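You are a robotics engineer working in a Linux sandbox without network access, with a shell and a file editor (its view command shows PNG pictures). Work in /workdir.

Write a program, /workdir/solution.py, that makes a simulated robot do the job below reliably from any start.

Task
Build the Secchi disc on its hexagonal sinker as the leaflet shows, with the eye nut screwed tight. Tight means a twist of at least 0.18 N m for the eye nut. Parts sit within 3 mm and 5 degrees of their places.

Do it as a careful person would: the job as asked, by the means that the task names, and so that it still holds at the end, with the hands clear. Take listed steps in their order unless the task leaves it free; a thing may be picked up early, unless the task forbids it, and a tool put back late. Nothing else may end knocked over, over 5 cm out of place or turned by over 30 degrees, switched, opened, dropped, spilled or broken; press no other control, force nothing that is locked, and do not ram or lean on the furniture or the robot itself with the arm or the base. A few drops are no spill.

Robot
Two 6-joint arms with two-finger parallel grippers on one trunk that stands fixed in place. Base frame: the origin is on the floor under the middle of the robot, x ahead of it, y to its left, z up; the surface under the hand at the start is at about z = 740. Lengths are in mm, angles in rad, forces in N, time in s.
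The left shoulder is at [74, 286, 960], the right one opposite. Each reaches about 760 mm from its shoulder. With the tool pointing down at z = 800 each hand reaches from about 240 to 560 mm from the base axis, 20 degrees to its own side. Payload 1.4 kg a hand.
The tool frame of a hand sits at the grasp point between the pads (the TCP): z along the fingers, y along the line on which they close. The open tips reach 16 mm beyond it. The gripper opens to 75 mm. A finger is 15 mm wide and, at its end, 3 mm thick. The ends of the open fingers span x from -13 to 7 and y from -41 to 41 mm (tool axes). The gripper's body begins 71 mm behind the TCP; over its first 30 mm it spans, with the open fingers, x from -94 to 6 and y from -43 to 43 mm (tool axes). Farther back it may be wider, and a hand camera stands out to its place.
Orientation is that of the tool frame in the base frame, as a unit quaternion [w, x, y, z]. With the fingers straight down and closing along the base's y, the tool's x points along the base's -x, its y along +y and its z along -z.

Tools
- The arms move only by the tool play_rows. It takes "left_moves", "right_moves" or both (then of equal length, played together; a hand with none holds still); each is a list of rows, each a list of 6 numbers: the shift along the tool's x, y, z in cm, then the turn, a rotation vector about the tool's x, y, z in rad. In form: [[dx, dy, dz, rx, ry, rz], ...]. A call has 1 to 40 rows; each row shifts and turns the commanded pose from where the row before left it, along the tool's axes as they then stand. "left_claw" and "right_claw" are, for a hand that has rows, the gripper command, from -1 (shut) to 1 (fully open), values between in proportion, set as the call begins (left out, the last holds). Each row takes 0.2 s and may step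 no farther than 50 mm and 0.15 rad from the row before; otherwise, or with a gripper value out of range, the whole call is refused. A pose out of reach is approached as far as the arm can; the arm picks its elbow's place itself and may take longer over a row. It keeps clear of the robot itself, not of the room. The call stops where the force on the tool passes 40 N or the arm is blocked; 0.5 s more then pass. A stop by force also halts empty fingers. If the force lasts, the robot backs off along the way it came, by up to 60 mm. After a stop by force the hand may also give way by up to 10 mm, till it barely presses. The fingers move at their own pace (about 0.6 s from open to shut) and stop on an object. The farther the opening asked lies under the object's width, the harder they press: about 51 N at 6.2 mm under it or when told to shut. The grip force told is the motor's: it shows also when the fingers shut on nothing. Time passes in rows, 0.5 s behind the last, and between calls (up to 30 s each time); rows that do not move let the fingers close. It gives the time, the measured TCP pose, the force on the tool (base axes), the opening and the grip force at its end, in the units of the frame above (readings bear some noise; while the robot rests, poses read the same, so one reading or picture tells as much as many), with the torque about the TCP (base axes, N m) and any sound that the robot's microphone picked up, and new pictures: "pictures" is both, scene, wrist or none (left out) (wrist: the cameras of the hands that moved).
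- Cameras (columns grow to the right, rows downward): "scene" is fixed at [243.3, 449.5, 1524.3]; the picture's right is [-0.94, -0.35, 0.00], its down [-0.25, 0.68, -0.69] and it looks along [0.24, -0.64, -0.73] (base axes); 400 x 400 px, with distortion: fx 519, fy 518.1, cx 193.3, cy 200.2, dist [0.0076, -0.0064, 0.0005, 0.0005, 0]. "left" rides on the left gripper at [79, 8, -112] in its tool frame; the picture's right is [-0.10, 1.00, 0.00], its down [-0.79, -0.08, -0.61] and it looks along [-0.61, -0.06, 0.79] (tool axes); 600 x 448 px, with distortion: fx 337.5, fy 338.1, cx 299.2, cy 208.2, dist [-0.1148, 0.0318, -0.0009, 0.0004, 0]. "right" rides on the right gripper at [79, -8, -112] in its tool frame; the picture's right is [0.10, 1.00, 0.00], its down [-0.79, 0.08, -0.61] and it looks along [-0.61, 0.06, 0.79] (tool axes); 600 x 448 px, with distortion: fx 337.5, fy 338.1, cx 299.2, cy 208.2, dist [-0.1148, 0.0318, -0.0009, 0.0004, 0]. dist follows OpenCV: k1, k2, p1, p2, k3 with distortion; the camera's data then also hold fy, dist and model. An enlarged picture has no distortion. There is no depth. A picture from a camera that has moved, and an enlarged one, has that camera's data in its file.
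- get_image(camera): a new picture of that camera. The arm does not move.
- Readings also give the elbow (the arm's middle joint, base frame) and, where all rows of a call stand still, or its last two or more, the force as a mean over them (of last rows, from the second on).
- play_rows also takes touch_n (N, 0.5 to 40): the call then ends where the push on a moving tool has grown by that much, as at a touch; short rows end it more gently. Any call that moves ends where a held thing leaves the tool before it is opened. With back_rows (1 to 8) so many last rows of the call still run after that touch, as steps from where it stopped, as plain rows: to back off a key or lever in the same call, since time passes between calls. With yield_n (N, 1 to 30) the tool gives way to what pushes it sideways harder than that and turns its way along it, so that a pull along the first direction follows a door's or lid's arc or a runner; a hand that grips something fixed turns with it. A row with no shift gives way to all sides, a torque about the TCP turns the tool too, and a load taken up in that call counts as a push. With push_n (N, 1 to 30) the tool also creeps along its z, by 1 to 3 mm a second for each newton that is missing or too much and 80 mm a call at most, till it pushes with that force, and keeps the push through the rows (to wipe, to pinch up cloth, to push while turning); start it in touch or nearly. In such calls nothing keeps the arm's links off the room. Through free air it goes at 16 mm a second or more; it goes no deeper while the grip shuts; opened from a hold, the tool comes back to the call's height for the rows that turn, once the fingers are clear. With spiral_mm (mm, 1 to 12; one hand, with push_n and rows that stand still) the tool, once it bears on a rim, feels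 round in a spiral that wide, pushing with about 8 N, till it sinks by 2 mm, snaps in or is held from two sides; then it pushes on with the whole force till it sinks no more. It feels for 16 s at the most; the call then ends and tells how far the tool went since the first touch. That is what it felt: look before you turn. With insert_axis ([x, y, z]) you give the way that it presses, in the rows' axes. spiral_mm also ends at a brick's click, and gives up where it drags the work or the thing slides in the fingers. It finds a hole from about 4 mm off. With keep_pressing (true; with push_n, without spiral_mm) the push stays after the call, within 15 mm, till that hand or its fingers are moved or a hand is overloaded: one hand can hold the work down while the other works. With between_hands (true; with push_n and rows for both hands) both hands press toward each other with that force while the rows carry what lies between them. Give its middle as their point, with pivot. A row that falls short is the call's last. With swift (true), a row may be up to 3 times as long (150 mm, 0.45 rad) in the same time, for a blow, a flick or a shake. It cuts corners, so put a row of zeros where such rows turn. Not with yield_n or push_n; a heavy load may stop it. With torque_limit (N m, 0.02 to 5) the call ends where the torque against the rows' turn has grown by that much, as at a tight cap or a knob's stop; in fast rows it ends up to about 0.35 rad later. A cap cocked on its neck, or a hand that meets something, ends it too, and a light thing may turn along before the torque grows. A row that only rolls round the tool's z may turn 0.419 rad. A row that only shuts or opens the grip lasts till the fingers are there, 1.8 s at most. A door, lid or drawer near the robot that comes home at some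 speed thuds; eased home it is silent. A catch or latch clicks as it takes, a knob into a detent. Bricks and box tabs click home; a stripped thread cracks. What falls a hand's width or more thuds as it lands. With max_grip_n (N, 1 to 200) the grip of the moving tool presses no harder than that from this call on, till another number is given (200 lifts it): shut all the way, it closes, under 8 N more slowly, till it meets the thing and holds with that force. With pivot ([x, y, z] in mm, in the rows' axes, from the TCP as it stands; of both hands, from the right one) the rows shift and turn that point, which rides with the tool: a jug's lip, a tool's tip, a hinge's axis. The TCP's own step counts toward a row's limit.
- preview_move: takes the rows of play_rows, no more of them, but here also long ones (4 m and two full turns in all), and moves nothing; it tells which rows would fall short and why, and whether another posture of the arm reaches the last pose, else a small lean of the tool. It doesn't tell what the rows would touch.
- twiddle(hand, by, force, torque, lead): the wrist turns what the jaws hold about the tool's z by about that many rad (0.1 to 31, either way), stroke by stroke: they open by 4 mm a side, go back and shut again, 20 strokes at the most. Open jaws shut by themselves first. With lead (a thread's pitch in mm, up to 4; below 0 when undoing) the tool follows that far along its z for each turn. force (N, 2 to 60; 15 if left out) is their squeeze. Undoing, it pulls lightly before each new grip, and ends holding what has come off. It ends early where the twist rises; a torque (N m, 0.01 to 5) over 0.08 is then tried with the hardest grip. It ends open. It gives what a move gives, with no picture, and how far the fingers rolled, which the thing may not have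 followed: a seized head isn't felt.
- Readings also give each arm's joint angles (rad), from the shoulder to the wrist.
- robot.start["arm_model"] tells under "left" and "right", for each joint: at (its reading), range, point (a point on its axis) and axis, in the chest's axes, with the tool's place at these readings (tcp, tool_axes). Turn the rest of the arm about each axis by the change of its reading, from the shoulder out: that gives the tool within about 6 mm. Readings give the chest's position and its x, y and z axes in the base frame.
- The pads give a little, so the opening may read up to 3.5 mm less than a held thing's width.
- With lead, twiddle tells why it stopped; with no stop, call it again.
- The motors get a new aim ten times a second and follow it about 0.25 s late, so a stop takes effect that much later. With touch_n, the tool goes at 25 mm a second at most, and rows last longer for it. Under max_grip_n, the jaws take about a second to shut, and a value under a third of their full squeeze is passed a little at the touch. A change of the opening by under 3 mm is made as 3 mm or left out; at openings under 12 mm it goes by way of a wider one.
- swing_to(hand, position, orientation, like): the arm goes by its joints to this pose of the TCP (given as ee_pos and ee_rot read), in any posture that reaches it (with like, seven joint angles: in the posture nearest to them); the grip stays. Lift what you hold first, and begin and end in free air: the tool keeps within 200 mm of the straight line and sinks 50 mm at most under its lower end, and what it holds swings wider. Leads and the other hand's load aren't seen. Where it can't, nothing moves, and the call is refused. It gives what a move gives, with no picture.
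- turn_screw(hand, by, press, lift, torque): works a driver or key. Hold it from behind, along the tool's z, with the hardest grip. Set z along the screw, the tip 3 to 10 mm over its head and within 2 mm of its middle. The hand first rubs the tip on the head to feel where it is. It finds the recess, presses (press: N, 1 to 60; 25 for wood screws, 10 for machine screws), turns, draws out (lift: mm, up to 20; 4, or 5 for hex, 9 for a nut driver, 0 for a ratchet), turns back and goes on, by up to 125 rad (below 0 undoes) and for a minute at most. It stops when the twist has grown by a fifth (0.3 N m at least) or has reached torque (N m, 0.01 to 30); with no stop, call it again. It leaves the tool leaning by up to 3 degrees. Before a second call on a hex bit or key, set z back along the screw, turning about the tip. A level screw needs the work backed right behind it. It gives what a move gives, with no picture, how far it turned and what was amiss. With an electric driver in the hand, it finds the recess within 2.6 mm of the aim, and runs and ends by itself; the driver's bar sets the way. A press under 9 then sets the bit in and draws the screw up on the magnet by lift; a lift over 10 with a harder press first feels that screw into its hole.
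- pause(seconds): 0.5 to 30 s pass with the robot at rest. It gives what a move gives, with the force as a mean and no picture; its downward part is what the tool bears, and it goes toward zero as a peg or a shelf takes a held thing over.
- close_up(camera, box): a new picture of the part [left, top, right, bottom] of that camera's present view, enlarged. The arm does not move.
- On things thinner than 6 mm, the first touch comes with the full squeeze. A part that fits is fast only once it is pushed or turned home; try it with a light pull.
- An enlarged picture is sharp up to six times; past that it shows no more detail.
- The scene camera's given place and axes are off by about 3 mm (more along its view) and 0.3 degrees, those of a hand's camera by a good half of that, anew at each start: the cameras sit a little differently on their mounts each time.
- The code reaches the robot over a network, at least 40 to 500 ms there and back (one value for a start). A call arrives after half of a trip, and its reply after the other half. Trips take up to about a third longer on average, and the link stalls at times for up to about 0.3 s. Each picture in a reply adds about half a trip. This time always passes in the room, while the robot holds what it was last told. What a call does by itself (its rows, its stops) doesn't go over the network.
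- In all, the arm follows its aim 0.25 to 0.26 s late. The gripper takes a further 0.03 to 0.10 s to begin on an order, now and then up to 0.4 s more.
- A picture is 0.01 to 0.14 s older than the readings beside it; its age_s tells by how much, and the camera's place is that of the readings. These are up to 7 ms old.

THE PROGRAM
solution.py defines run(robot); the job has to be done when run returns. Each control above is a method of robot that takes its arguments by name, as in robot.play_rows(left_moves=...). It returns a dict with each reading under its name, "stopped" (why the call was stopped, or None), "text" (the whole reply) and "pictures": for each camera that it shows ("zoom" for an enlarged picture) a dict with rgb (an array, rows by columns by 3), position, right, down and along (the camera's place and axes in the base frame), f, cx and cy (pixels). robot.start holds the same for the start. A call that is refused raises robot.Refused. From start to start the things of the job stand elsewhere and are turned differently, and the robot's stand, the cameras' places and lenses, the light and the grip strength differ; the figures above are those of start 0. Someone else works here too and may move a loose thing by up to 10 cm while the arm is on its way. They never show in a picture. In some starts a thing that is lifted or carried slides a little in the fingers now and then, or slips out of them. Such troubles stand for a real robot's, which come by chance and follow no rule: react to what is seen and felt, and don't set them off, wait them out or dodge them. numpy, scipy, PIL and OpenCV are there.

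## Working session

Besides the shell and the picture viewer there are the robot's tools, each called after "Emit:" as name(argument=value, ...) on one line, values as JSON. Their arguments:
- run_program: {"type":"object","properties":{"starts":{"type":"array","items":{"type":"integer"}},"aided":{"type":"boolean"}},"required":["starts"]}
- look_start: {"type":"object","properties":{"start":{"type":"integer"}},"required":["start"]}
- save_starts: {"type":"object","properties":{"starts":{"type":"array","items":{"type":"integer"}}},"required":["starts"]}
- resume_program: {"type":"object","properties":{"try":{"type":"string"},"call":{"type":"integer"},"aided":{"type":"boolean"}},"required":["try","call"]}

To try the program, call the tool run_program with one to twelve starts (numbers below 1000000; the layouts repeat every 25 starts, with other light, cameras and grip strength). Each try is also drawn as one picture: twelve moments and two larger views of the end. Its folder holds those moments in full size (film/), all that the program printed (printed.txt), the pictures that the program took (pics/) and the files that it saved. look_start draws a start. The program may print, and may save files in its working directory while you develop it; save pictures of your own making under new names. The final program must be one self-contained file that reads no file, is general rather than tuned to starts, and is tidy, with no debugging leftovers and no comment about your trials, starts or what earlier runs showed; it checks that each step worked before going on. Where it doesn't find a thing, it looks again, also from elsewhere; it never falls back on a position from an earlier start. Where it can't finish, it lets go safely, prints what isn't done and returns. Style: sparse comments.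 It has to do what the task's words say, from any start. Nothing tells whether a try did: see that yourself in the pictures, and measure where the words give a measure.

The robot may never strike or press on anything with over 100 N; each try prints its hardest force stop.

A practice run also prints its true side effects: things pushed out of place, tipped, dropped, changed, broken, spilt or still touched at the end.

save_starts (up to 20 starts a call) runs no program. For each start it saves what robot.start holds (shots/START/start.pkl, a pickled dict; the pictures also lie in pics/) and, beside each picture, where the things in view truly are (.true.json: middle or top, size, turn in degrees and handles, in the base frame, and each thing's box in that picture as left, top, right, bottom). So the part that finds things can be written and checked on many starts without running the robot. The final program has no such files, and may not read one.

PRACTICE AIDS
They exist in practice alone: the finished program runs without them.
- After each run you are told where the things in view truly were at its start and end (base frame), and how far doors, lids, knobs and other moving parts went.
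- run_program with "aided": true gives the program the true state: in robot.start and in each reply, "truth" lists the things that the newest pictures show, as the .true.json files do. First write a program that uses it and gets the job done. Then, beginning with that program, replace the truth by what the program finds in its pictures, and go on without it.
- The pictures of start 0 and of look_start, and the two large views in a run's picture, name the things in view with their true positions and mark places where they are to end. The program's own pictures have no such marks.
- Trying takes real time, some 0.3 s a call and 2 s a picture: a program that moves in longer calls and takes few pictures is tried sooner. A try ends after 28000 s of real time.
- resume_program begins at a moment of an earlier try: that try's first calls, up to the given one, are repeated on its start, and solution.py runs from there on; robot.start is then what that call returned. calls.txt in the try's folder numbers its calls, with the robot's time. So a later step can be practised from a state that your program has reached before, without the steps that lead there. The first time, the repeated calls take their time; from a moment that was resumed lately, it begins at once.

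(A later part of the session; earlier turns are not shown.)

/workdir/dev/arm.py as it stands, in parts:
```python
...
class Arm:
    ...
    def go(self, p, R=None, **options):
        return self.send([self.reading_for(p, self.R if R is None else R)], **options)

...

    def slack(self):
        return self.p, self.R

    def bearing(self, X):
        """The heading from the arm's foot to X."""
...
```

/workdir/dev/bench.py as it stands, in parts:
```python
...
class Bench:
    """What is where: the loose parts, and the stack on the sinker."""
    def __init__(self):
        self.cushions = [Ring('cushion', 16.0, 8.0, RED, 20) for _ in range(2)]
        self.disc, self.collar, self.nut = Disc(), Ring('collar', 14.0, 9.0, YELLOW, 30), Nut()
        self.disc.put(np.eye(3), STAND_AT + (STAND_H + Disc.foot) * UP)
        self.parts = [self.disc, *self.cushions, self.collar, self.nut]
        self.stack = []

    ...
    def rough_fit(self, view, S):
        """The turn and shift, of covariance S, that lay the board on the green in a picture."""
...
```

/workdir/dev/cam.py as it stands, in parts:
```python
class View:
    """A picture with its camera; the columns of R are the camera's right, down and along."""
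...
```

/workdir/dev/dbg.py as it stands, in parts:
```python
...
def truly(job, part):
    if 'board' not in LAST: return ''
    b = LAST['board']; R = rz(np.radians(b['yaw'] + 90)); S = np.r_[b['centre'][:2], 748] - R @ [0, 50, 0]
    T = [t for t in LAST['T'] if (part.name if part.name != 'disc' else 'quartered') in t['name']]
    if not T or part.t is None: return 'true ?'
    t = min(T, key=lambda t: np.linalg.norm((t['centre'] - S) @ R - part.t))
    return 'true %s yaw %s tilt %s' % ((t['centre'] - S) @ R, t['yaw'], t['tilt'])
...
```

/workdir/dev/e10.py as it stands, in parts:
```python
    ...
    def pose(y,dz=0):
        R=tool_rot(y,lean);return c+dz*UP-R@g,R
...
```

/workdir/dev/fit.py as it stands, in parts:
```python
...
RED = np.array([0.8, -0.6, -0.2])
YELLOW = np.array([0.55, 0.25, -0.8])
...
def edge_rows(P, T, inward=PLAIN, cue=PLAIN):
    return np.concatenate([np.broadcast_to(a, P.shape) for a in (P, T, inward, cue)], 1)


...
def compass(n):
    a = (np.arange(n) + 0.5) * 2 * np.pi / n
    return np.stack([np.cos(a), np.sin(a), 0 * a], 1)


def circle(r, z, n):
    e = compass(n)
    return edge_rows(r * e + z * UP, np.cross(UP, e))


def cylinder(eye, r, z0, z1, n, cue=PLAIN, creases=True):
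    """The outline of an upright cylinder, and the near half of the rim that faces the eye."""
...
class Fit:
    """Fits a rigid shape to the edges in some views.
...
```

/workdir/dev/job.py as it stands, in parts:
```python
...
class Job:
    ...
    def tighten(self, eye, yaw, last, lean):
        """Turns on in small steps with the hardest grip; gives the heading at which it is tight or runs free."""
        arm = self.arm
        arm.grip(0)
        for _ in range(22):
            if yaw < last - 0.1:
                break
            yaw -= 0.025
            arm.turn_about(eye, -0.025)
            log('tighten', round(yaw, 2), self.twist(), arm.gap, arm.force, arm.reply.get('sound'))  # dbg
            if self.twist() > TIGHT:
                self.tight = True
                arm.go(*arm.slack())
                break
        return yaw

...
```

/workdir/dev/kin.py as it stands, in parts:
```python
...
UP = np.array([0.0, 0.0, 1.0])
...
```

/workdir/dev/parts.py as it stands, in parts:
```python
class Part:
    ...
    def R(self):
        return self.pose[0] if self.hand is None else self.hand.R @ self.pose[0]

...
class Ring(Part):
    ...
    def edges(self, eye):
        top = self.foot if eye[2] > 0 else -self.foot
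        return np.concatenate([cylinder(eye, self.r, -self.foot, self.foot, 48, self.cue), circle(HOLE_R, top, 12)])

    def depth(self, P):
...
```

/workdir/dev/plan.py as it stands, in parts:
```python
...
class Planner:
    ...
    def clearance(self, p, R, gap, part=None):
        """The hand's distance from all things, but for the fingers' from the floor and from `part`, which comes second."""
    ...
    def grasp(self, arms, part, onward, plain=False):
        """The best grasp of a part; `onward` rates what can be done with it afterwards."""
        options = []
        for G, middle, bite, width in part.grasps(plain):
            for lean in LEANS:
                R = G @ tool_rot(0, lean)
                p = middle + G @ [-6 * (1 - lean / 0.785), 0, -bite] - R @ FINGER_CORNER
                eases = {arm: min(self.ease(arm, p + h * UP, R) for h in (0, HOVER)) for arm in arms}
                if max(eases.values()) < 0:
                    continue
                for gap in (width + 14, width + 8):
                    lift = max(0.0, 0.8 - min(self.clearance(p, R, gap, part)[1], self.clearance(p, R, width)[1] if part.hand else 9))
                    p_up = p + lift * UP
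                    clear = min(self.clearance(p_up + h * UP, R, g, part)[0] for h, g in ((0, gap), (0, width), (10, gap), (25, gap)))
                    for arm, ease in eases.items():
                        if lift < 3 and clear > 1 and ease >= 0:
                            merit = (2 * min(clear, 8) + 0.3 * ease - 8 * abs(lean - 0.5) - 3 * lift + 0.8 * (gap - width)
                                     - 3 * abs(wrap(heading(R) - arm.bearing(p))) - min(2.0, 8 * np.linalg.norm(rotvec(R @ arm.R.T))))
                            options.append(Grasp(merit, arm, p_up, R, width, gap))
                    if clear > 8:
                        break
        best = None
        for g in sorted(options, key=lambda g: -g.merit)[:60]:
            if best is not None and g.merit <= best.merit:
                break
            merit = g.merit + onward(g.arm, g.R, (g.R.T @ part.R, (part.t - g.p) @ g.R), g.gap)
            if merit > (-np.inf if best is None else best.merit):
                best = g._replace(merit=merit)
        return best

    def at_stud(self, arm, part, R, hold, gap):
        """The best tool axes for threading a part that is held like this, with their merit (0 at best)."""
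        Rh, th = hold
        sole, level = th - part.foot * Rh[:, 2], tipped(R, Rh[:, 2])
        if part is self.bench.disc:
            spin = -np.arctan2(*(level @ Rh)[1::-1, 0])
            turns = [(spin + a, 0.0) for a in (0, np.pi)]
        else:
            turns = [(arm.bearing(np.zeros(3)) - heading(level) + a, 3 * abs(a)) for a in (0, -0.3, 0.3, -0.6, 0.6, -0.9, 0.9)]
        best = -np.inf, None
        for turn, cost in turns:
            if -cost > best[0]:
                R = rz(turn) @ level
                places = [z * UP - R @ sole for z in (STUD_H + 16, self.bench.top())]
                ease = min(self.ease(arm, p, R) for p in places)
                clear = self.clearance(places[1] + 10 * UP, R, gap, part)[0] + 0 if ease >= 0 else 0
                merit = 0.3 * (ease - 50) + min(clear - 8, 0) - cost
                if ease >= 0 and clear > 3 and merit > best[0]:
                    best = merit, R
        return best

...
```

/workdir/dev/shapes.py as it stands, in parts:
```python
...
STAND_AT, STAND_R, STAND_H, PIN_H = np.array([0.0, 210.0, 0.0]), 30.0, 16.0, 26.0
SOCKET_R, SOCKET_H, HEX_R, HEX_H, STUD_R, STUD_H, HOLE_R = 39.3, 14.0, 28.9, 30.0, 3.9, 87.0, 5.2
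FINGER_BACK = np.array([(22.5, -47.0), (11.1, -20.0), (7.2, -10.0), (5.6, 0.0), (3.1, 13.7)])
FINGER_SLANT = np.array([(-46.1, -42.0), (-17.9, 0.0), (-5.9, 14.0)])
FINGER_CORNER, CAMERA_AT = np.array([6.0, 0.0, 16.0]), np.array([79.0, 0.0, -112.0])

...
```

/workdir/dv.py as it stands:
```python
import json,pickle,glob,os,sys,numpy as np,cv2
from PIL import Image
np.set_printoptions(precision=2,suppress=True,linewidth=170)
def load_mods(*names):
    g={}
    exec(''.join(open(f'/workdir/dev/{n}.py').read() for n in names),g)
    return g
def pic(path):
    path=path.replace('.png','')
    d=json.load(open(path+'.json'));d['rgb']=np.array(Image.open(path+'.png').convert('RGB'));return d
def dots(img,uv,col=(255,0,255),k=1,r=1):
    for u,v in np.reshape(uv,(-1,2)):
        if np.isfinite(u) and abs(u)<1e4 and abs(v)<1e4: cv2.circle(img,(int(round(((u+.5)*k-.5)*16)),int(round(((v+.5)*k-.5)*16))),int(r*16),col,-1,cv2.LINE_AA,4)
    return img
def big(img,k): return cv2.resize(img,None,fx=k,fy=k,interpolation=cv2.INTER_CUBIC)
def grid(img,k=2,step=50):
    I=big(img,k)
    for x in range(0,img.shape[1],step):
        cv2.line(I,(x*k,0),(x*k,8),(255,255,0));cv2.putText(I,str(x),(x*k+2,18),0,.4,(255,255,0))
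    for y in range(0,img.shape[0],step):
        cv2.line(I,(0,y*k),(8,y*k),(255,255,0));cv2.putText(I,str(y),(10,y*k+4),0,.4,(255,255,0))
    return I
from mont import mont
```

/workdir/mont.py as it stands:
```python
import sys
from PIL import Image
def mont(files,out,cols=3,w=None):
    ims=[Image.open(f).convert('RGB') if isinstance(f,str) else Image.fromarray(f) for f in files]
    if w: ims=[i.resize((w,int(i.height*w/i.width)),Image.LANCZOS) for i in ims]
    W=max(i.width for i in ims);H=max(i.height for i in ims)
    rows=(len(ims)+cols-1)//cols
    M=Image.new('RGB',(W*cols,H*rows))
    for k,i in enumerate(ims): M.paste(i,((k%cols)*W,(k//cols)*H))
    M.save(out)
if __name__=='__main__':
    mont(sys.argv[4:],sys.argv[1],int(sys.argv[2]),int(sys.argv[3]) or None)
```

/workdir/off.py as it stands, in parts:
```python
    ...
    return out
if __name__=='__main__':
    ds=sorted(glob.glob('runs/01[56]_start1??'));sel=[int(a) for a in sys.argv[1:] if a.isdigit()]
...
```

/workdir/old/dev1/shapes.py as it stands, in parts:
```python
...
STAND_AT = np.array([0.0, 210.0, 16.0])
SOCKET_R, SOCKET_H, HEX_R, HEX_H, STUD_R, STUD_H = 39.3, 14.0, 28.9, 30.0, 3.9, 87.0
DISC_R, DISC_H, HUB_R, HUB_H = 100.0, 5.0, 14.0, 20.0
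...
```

View /workdir/m.png

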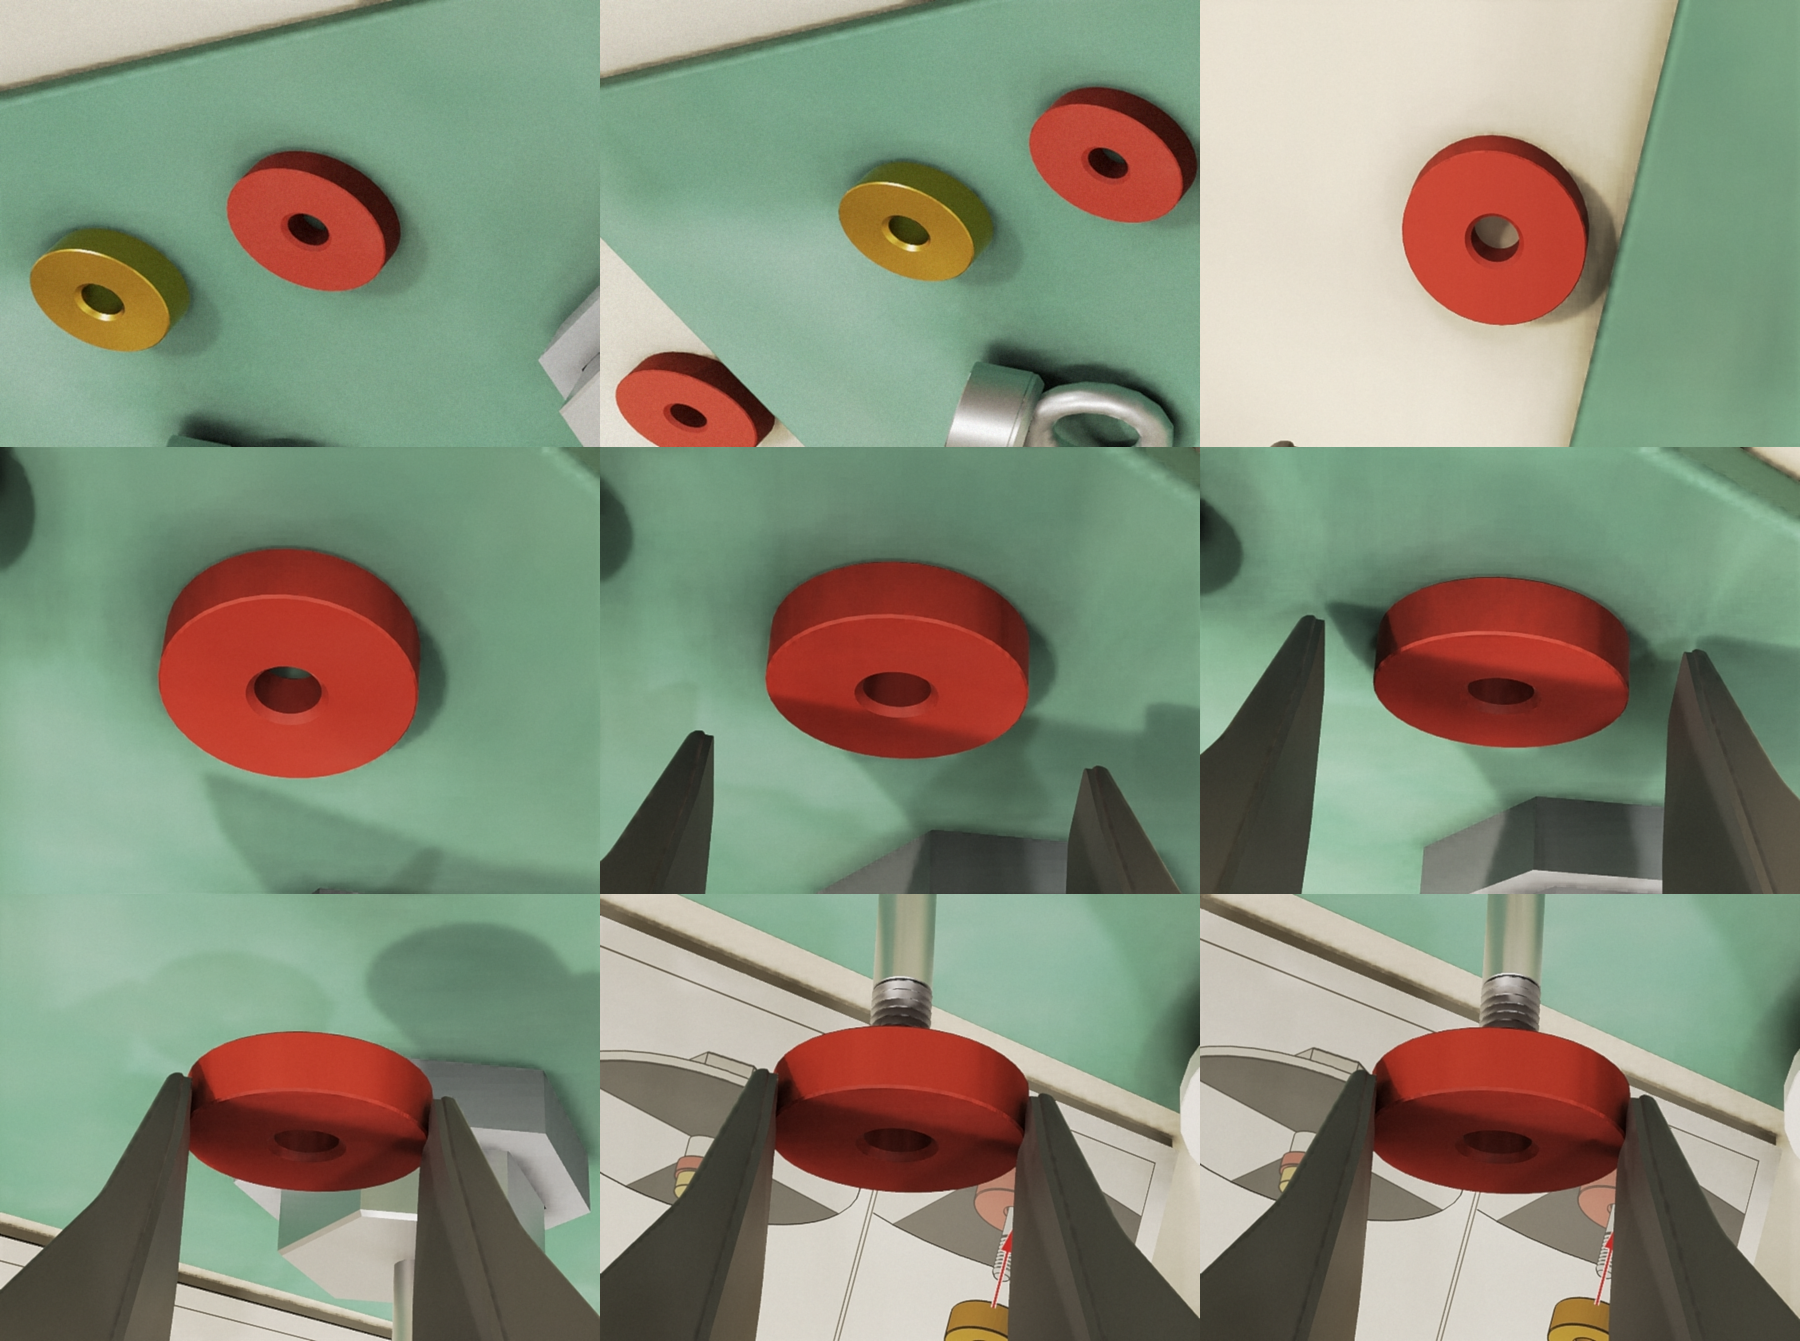

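```bash
cd /workdir; cat > dims.py <<'E'
from dv import *
g=load_mods('kin','cam','fit','shapes','parts','arm','bench');globals().update(g)
g['log']=lambda *a:None
P='runs/017_start124/pics/'
S=np.array([492,-20,748.])
def pair(w,zs):
    B=Bench();v=View(pic(P+w));v.t=v.t-S
    v.hidden[300:]=1
    cov=np.diag(np.square([.06]*3+[25]*3))
    x=B.rough_fit(v,cov)
    f=Fit([v],B.landmarks,np.eye(3),np.zeros(3),cov,(9,7,5,4,3,2,1.5,1,1),x)
    print(w,f.support,f.count,np.sqrt(np.diag(f.cov))[3:])
    out=[]
    for z in zs:
        u=View(pic(P+z));u.t=(u.t-S-f.t)@f.R;u.R=f.R.T@u.R;out.append(u)
    return out
ims=[]
for w,zs,name,t in (('007_left',['008_zoom'],'c',(-62,-71,4)),('007_left',['011_zoom'],'k',(-56,-129,4.5)),('007_left',['008_zoom'],'k',(-56,-129,4.5)),('027_right',['028_zoom'],'c',(-11,-238,-4)),('032_right',['033_zoom'],'c',(-62,-71,4)),('036_right',['038_zoom'],'c',(-62,-71,4)),('063_right',['064_zoom'],'c',(1,1,92))):
    v=pair(w,zs)[0];res=[]
    for r in np.arange(13.5,17.6,.25):
        if (r>15.6)!=(name=='c'): continue
        ring=Ring('x',r,8 if name=='c' else 9,RED if name=='c' else YELLOW,1)
        f=Fit([v],ring.edges,np.eye(3),np.array(t,float),[.01,.01,.01,8,8,8],(4,3,2,1.5,1,.7,.5,.5))
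        print('  ',name,r,round(f.support,2),f.t-t)
E
python3 dims.py; cat runs/017_start124/pics/033_zoom.json; cat runs/017_start124/pics/032_right.json
```

```text
007_left 0.5656233137768919 580 [0.21 0.16 0.3 ]
   c 15.75 0.65 [-8.91 15.21 17.3 ]
   c 16.0 0.68 [-7.17 12.09 13.85]
   c 16.25 0.72 [-5.24  8.57  9.97]
   c 16.5 0.74 [-3.23  4.9   5.92]
   c 16.75 0.75 [-2.92  4.35  4.87]
   c 17.0 0.74 [-0.46 -0.1  -0.01]
   c 17.25 0.75 [ 1.97 -4.48 -4.81]
   c 17.5 0.8 [ 4.45 -8.96 -9.72]
007_left 0.5656233137768919 580 [0.21 0.16 0.3 ]
   k 13.5 0.89 [-12.57  24.94  23.6 ]
   k 13.75 0.95 [-10.51  20.66  19.68]
   k 14.0 0.95 [-8.11 15.66 15.09]
   k 14.25 0.95 [-5.63 10.5  10.33]
   k 14.5 0.96 [-3.25  5.55  5.77]
   k 14.75 0.91 [-0.91  0.78  1.34]
   k 15.0 0.92 [ 1.37 -4.01 -3.28]
   k 15.25 0.92 [ 3.8  -9.06 -7.95]
   k 15.5 0.92 [  6.29 -14.25 -12.73]
007_left 0.5656233137768919 580 [0.21 0.16 0.3 ]
   k 13.5 0.86 [-12.03  23.61  22.43]
   k 13.75 0.92 [-10.09  19.73  18.85]
   k 14.0 0.95 [-7.77 14.89 14.39]
   k 14.25 0.96 [-5.36  9.91  9.8 ]
   k 14.5 0.95 [-3.07  5.16  5.41]
   k 14.75 0.91 [-0.85  0.61  1.19]
   k 15.0 0.86 [ 1.71 -4.71 -3.82]
   k 15.25 0.9 [ 4.16 -9.84 -8.62]
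   k 15.5 0.89 [  6.61 -14.96 -13.35]
027_right 0.7607791019952234 374 [0.13 0.16 0.25]
   c 15.75 0.81 [-8.35  1.   18.56]
   c 16.0 0.81 [-6.58  0.87 14.76]
   c 16.25 0.91 [-4.77  0.72 10.88]
   c 16.5 0.96 [-3.04  0.59  7.1 ]
   c 16.75 0.95 [-1.15  0.46  3.06]
   c 17.0 0.92 [ 0.88  0.33 -1.16]
   c 17.25 0.89 [ 2.92  0.22 -5.32]
   c 17.5 0.88 [ 4.87  0.1  -9.39]
032_right 0.35819458686530925 531 [0.24 0.28 0.27]
   c 15.75 0.21 [-5.24  1.66  5.51]
   c 16.0 0.2 [-3.52  2.81  3.28]
   c 16.25 0.19 [-2.06  3.8   1.43]
   c 16.5 0.19 [-0.51  4.84 -0.55]
   c 16.75 0.07 [-0.2   1.31  1.03]
   c 17.0 0.08 [ 1.48 -1.09 -1.54]
   c 17.25 0.07 [ 1.08 -1.07 -1.32]
   c 17.5 0.09 [-2.9  -2.74  3.17]
036_right 0.30569293720084567 516 [0.51 0.42 0.43]
   c 15.75 0.71 [-13.81 -13.46  14.5 ]
   c 16.0 0.73 [-12.41 -12.41  13.43]
   c 16.25 0.75 [-10.94 -11.31  12.28]
   c 16.5 0.76 [ -9.52 -10.25  11.19]
   c 16.75 0.81 [-8.07 -9.14 10.03]
   c 17.0 0.83 [-6.59 -8.02  8.83]
   c 17.25 0.84 [-5.11 -6.88  7.64]
   c 17.5 0.82 [-3.57 -5.71  6.41]
063_right 0.758797844597599 364 [0.19 0.16 0.21]
   c 15.75 0.86 [-1.64 -0.82  1.79]
   c 16.0 0.85 [-0.43  0.1   1.11]
   c 16.25 0.83 [0.86 1.02 0.4 ]
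   c 16.5 0.83 [ 2.19  1.98 -0.33]
   c 16.75 0.83 [ 3.36  2.8  -0.97]
   c 17.0 0.79 [ 4.7   3.77 -1.7 ]
   c 17.25 0.79 [ 6.16  4.81 -2.52]
   c 17.5 0.74 [ 8.    6.17 -3.67]
{"position": [321.0, -158.1, 872.5], "right": [-0.5684, 0.8185, -0.0827], "down": [0.3108, 0.3067, 0.8997], "along": [0.7618, 0.4857, -0.4287], "f": 1277.2, "cx": 259.5, "cy": 640.7, "age_s": 0.099}{"position": [321.0, -158.1, 872.5], "right": [-0.5684, 0.8186, -0.0827], "down": [0.3108, 0.3067, 0.8997], "along": [0.7618, 0.4857, -0.4287], "f": 337.5, "cx": 299.2, "cy": 208.2, "fy": 338.1, "dist": [-0.1148, 0.0318, -0.0009, 0.0004, 0], "model": "radial", "age_s": 0.125}
```

```bash
cd /workdir
python3 - <<'E'
import re
def sub(f,a,b,n=1):
    s=open(f).read(); assert a in s,(f,a); open(f,'w').write(s.replace(a,b) if n==0 else s.replace(a,b,n))
sub('dev/parts.py','''        top = self.foot if eye[2] > 0 else -self.foot
        return np.concatenate([cylinder(eye, self.r, -self.foot, self.foot, 48, self.cue), circle(HOLE_R, top, 12)])
''','''        E = cylinder(eye, self.r - 0.1, 0.1 - self.foot, self.foot - 0.1, 60, self.cue)
        if self.hand is not None and self.cue is RED:
            across = self.pose[0][1]
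            E[:, :3] -= max(0, 1 - (self.hand.gap + PAD_GIVE) / self.width) * np.outer(E[:, :3] @ across, across)
        return E
''')
sub('dev/shapes.py','STUD_H, HOLE_R = 39.3, 14.0, 28.9, 30.0, 3.9, 87.0, 5.2','STUD_H = 39.3, 14.0, 28.9, 30.0, 3.9, 87.0')
sub('dev/shapes.py','FINGER_CORNER, CAMERA_AT = np.array([6.0, 0.0, 16.0]), np.array([79.0, 0.0, -112.0])','FINGER_CORNER, CAMERA_AT, PAD_GIVE = np.array([6.0, 0.0, 16.0]), np.array([79.0, 0.0, -112.0]), 1.5')
sub('dev/bench.py',"Ring('cushion', 16.0,","Ring('cushion', 17.0,")
sub('dev/bench.py',"Ring('collar', 14.0,","Ring('collar', 15.0,")
sub('dev/fit.py','''def circle(r, z, n):
    e = compass(n)
    return edge_rows(r * e + z * UP, np.cross(UP, e))


''','')
sub('dev/arm.py','''    def slack(self):
        return self.p, self.R

''','')
sub('dev/plan.py',"lift = max(0.0, 0.8 - min(self.clearance(p, R, gap, part)[1], self.clearance(p, R, width)[1] if part.hand else 9))","lift = max(0.0, 0.8 - self.clearance(p, R, gap, part)[1])")
sub('dev/plan.py',"[0] + 0 if ease >= 0 else 0","[0] if ease >= 0 else 0")
sub('dev/job.py',"arm.go(*arm.slack())","arm.go(arm.p)")
E
mkdir -p old/dev1; mv dev/e*.py dev/fit0.py dev/mot0.py dev/world0.py old/dev1/ 2>/dev/null; ls dev
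cat > lay.py <<'E'
from dv import *
def truths(s):
    T={}
    for f in glob.glob(f'/workdir/shots/{s%25}/pics/*.true.json'):
        d=json.load(open(f));d=d['things'] if isinstance(d,dict) else d
        for t in d: T[(t['name'],tuple(t['centre']))]=t
    T=list(T.values());S=np.array([t for t in T if 'quartered' in t['name']][0]['centre'])-[0,210,26]
    return T,S
if __name__=='__main__':
    for s in range(25):
        T,S=truths(s)
        print(s,S[:2],' '.join('%s%s%s'%(t['name'].split()[-1][:3],(t['centre']-S).astype(int).tolist(),'t%d'%t['tilt'] if t['tilt'] not in (0,104) else '') for t in T if t['name'].split()[-1] in('cushion','collar','nut')).replace(', ',','))
E
python3 lay.py
```

```text
arm.py
bench.py
cam.py
dbg.py
fit.py
job.py
kin.py
parts.py
plan.py
shapes.py
0 [ 492. -120.] cus[-59,76,4] cus[-39,-98,4] col[12,-249,-4] nut[-41,-162,9]
1 [492. -20.] cus[-27,-177,4] cus[-52,85,4] col[-96,-176,4] nut[-8,-59,9]
2 [492. -70.] cus[23,-126,4] cus[-49,-88,4] col[-99,-246,-4] nut[-43,-238,1]
3 [492.  30.] cus[-71,-57,4] cus[-88,-132,4] col[62,-247,-4] nut[-11,-58,9]
4 [492. -20.] cus[7,-169,4] cus[-103,-150,4] col[32,-224,1]t21 nut[-84,-217,5]t117
5 [542.  30.] cus[4,81,4] cus[-64,-81,4] col[-15,-224,1]t21 nut[86,-253,1]
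6 [ 542. -120.] cus[16,-248,-4] cus[-52,83,4] col[-109,-60,3]t29 nut[12,76,9]
7 [492. -20.] cus[23,-132,4] cus[-108,-153,3]t28 col[1,86,4] nut[-81,-233,4]t114
8 [ 492. -120.] cus[86,-236,-4] cus[-1,60,4] col[22,-208,4] nut[-68,-220,4]t89
9 [542.  30.] cus[59,-223,2]t20 cus[-60,-68,4] col[-6,84,4] nut[-88,-115,9]
10 [492. -70.] cus[-61,-97,4] cus[16,-200,4] col[-61,71,4] nut[-79,-248,1]
11 [492.  30.] cus[-5,-122,4] cus[-71,-94,4] col[5,-228,1]t18 nut[89,-236,1]
12 [492.  80.] cus[71,-223,1]t20 cus[-47,-249,-4] col[-95,-157,4] nut[-55,-64,9]
13 [ 492. -120.] cus[38,-250,-4] cus[-96,-196,4] col[-9,72,4] nut[-3,-190,9]
14 [492. -20.] cus[-12,-76,4] cus[-81,-169,4] col[-42,-250,-4] nut[28,-253,1]
15 [492. -70.] cus[-28,-91,4] cus[-85,-54,4] col[-5,-188,4] nut[-78,-236,1]
16 [492. -20.] cus[-52,92,4] cus[-65,-60,4] col[-102,-199,4] nut[-3,-127,9]
17 [492. -70.] cus[-10,69,4] cus[-108,126,3]t26 col[52,-240,-4] nut[-104,-220,4]t89
18 [542. -70.] cus[-109,-59,2]t24 cus[-58,63,4] col[-47,-63,4] nut[-121,-200,1]t101
19 [492.  30.] cus[76,-246,-4] cus[-11,-91,4] col[-5,-224,1]t20 nut[-96,-228,2]t98
20 [542.  30.] cus[-21,-242,-4] cus[-43,88,4] col[-113,-195,2]t22 nut[-23,-162,9]
21 [492. -70.] cus[24,-118,4] cus[-108,117,3]t25 col[-43,56,4] nut[-75,-57,9]
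22 [492.  80.] cus[-40,-108,4] cus[-1,66,4] col[17,-213,4] nut[-102,-122,4]t89
23 [592. -20.] cus[-57,-187,4] cus[-83,-245,-4] col[-102,-124,4] nut[-78,-54,9]
24 [492. -20.] cus[-62,-71,4] cus[-11,-238,-4] col[-56,-129,4] nut[10,-129,9]
```

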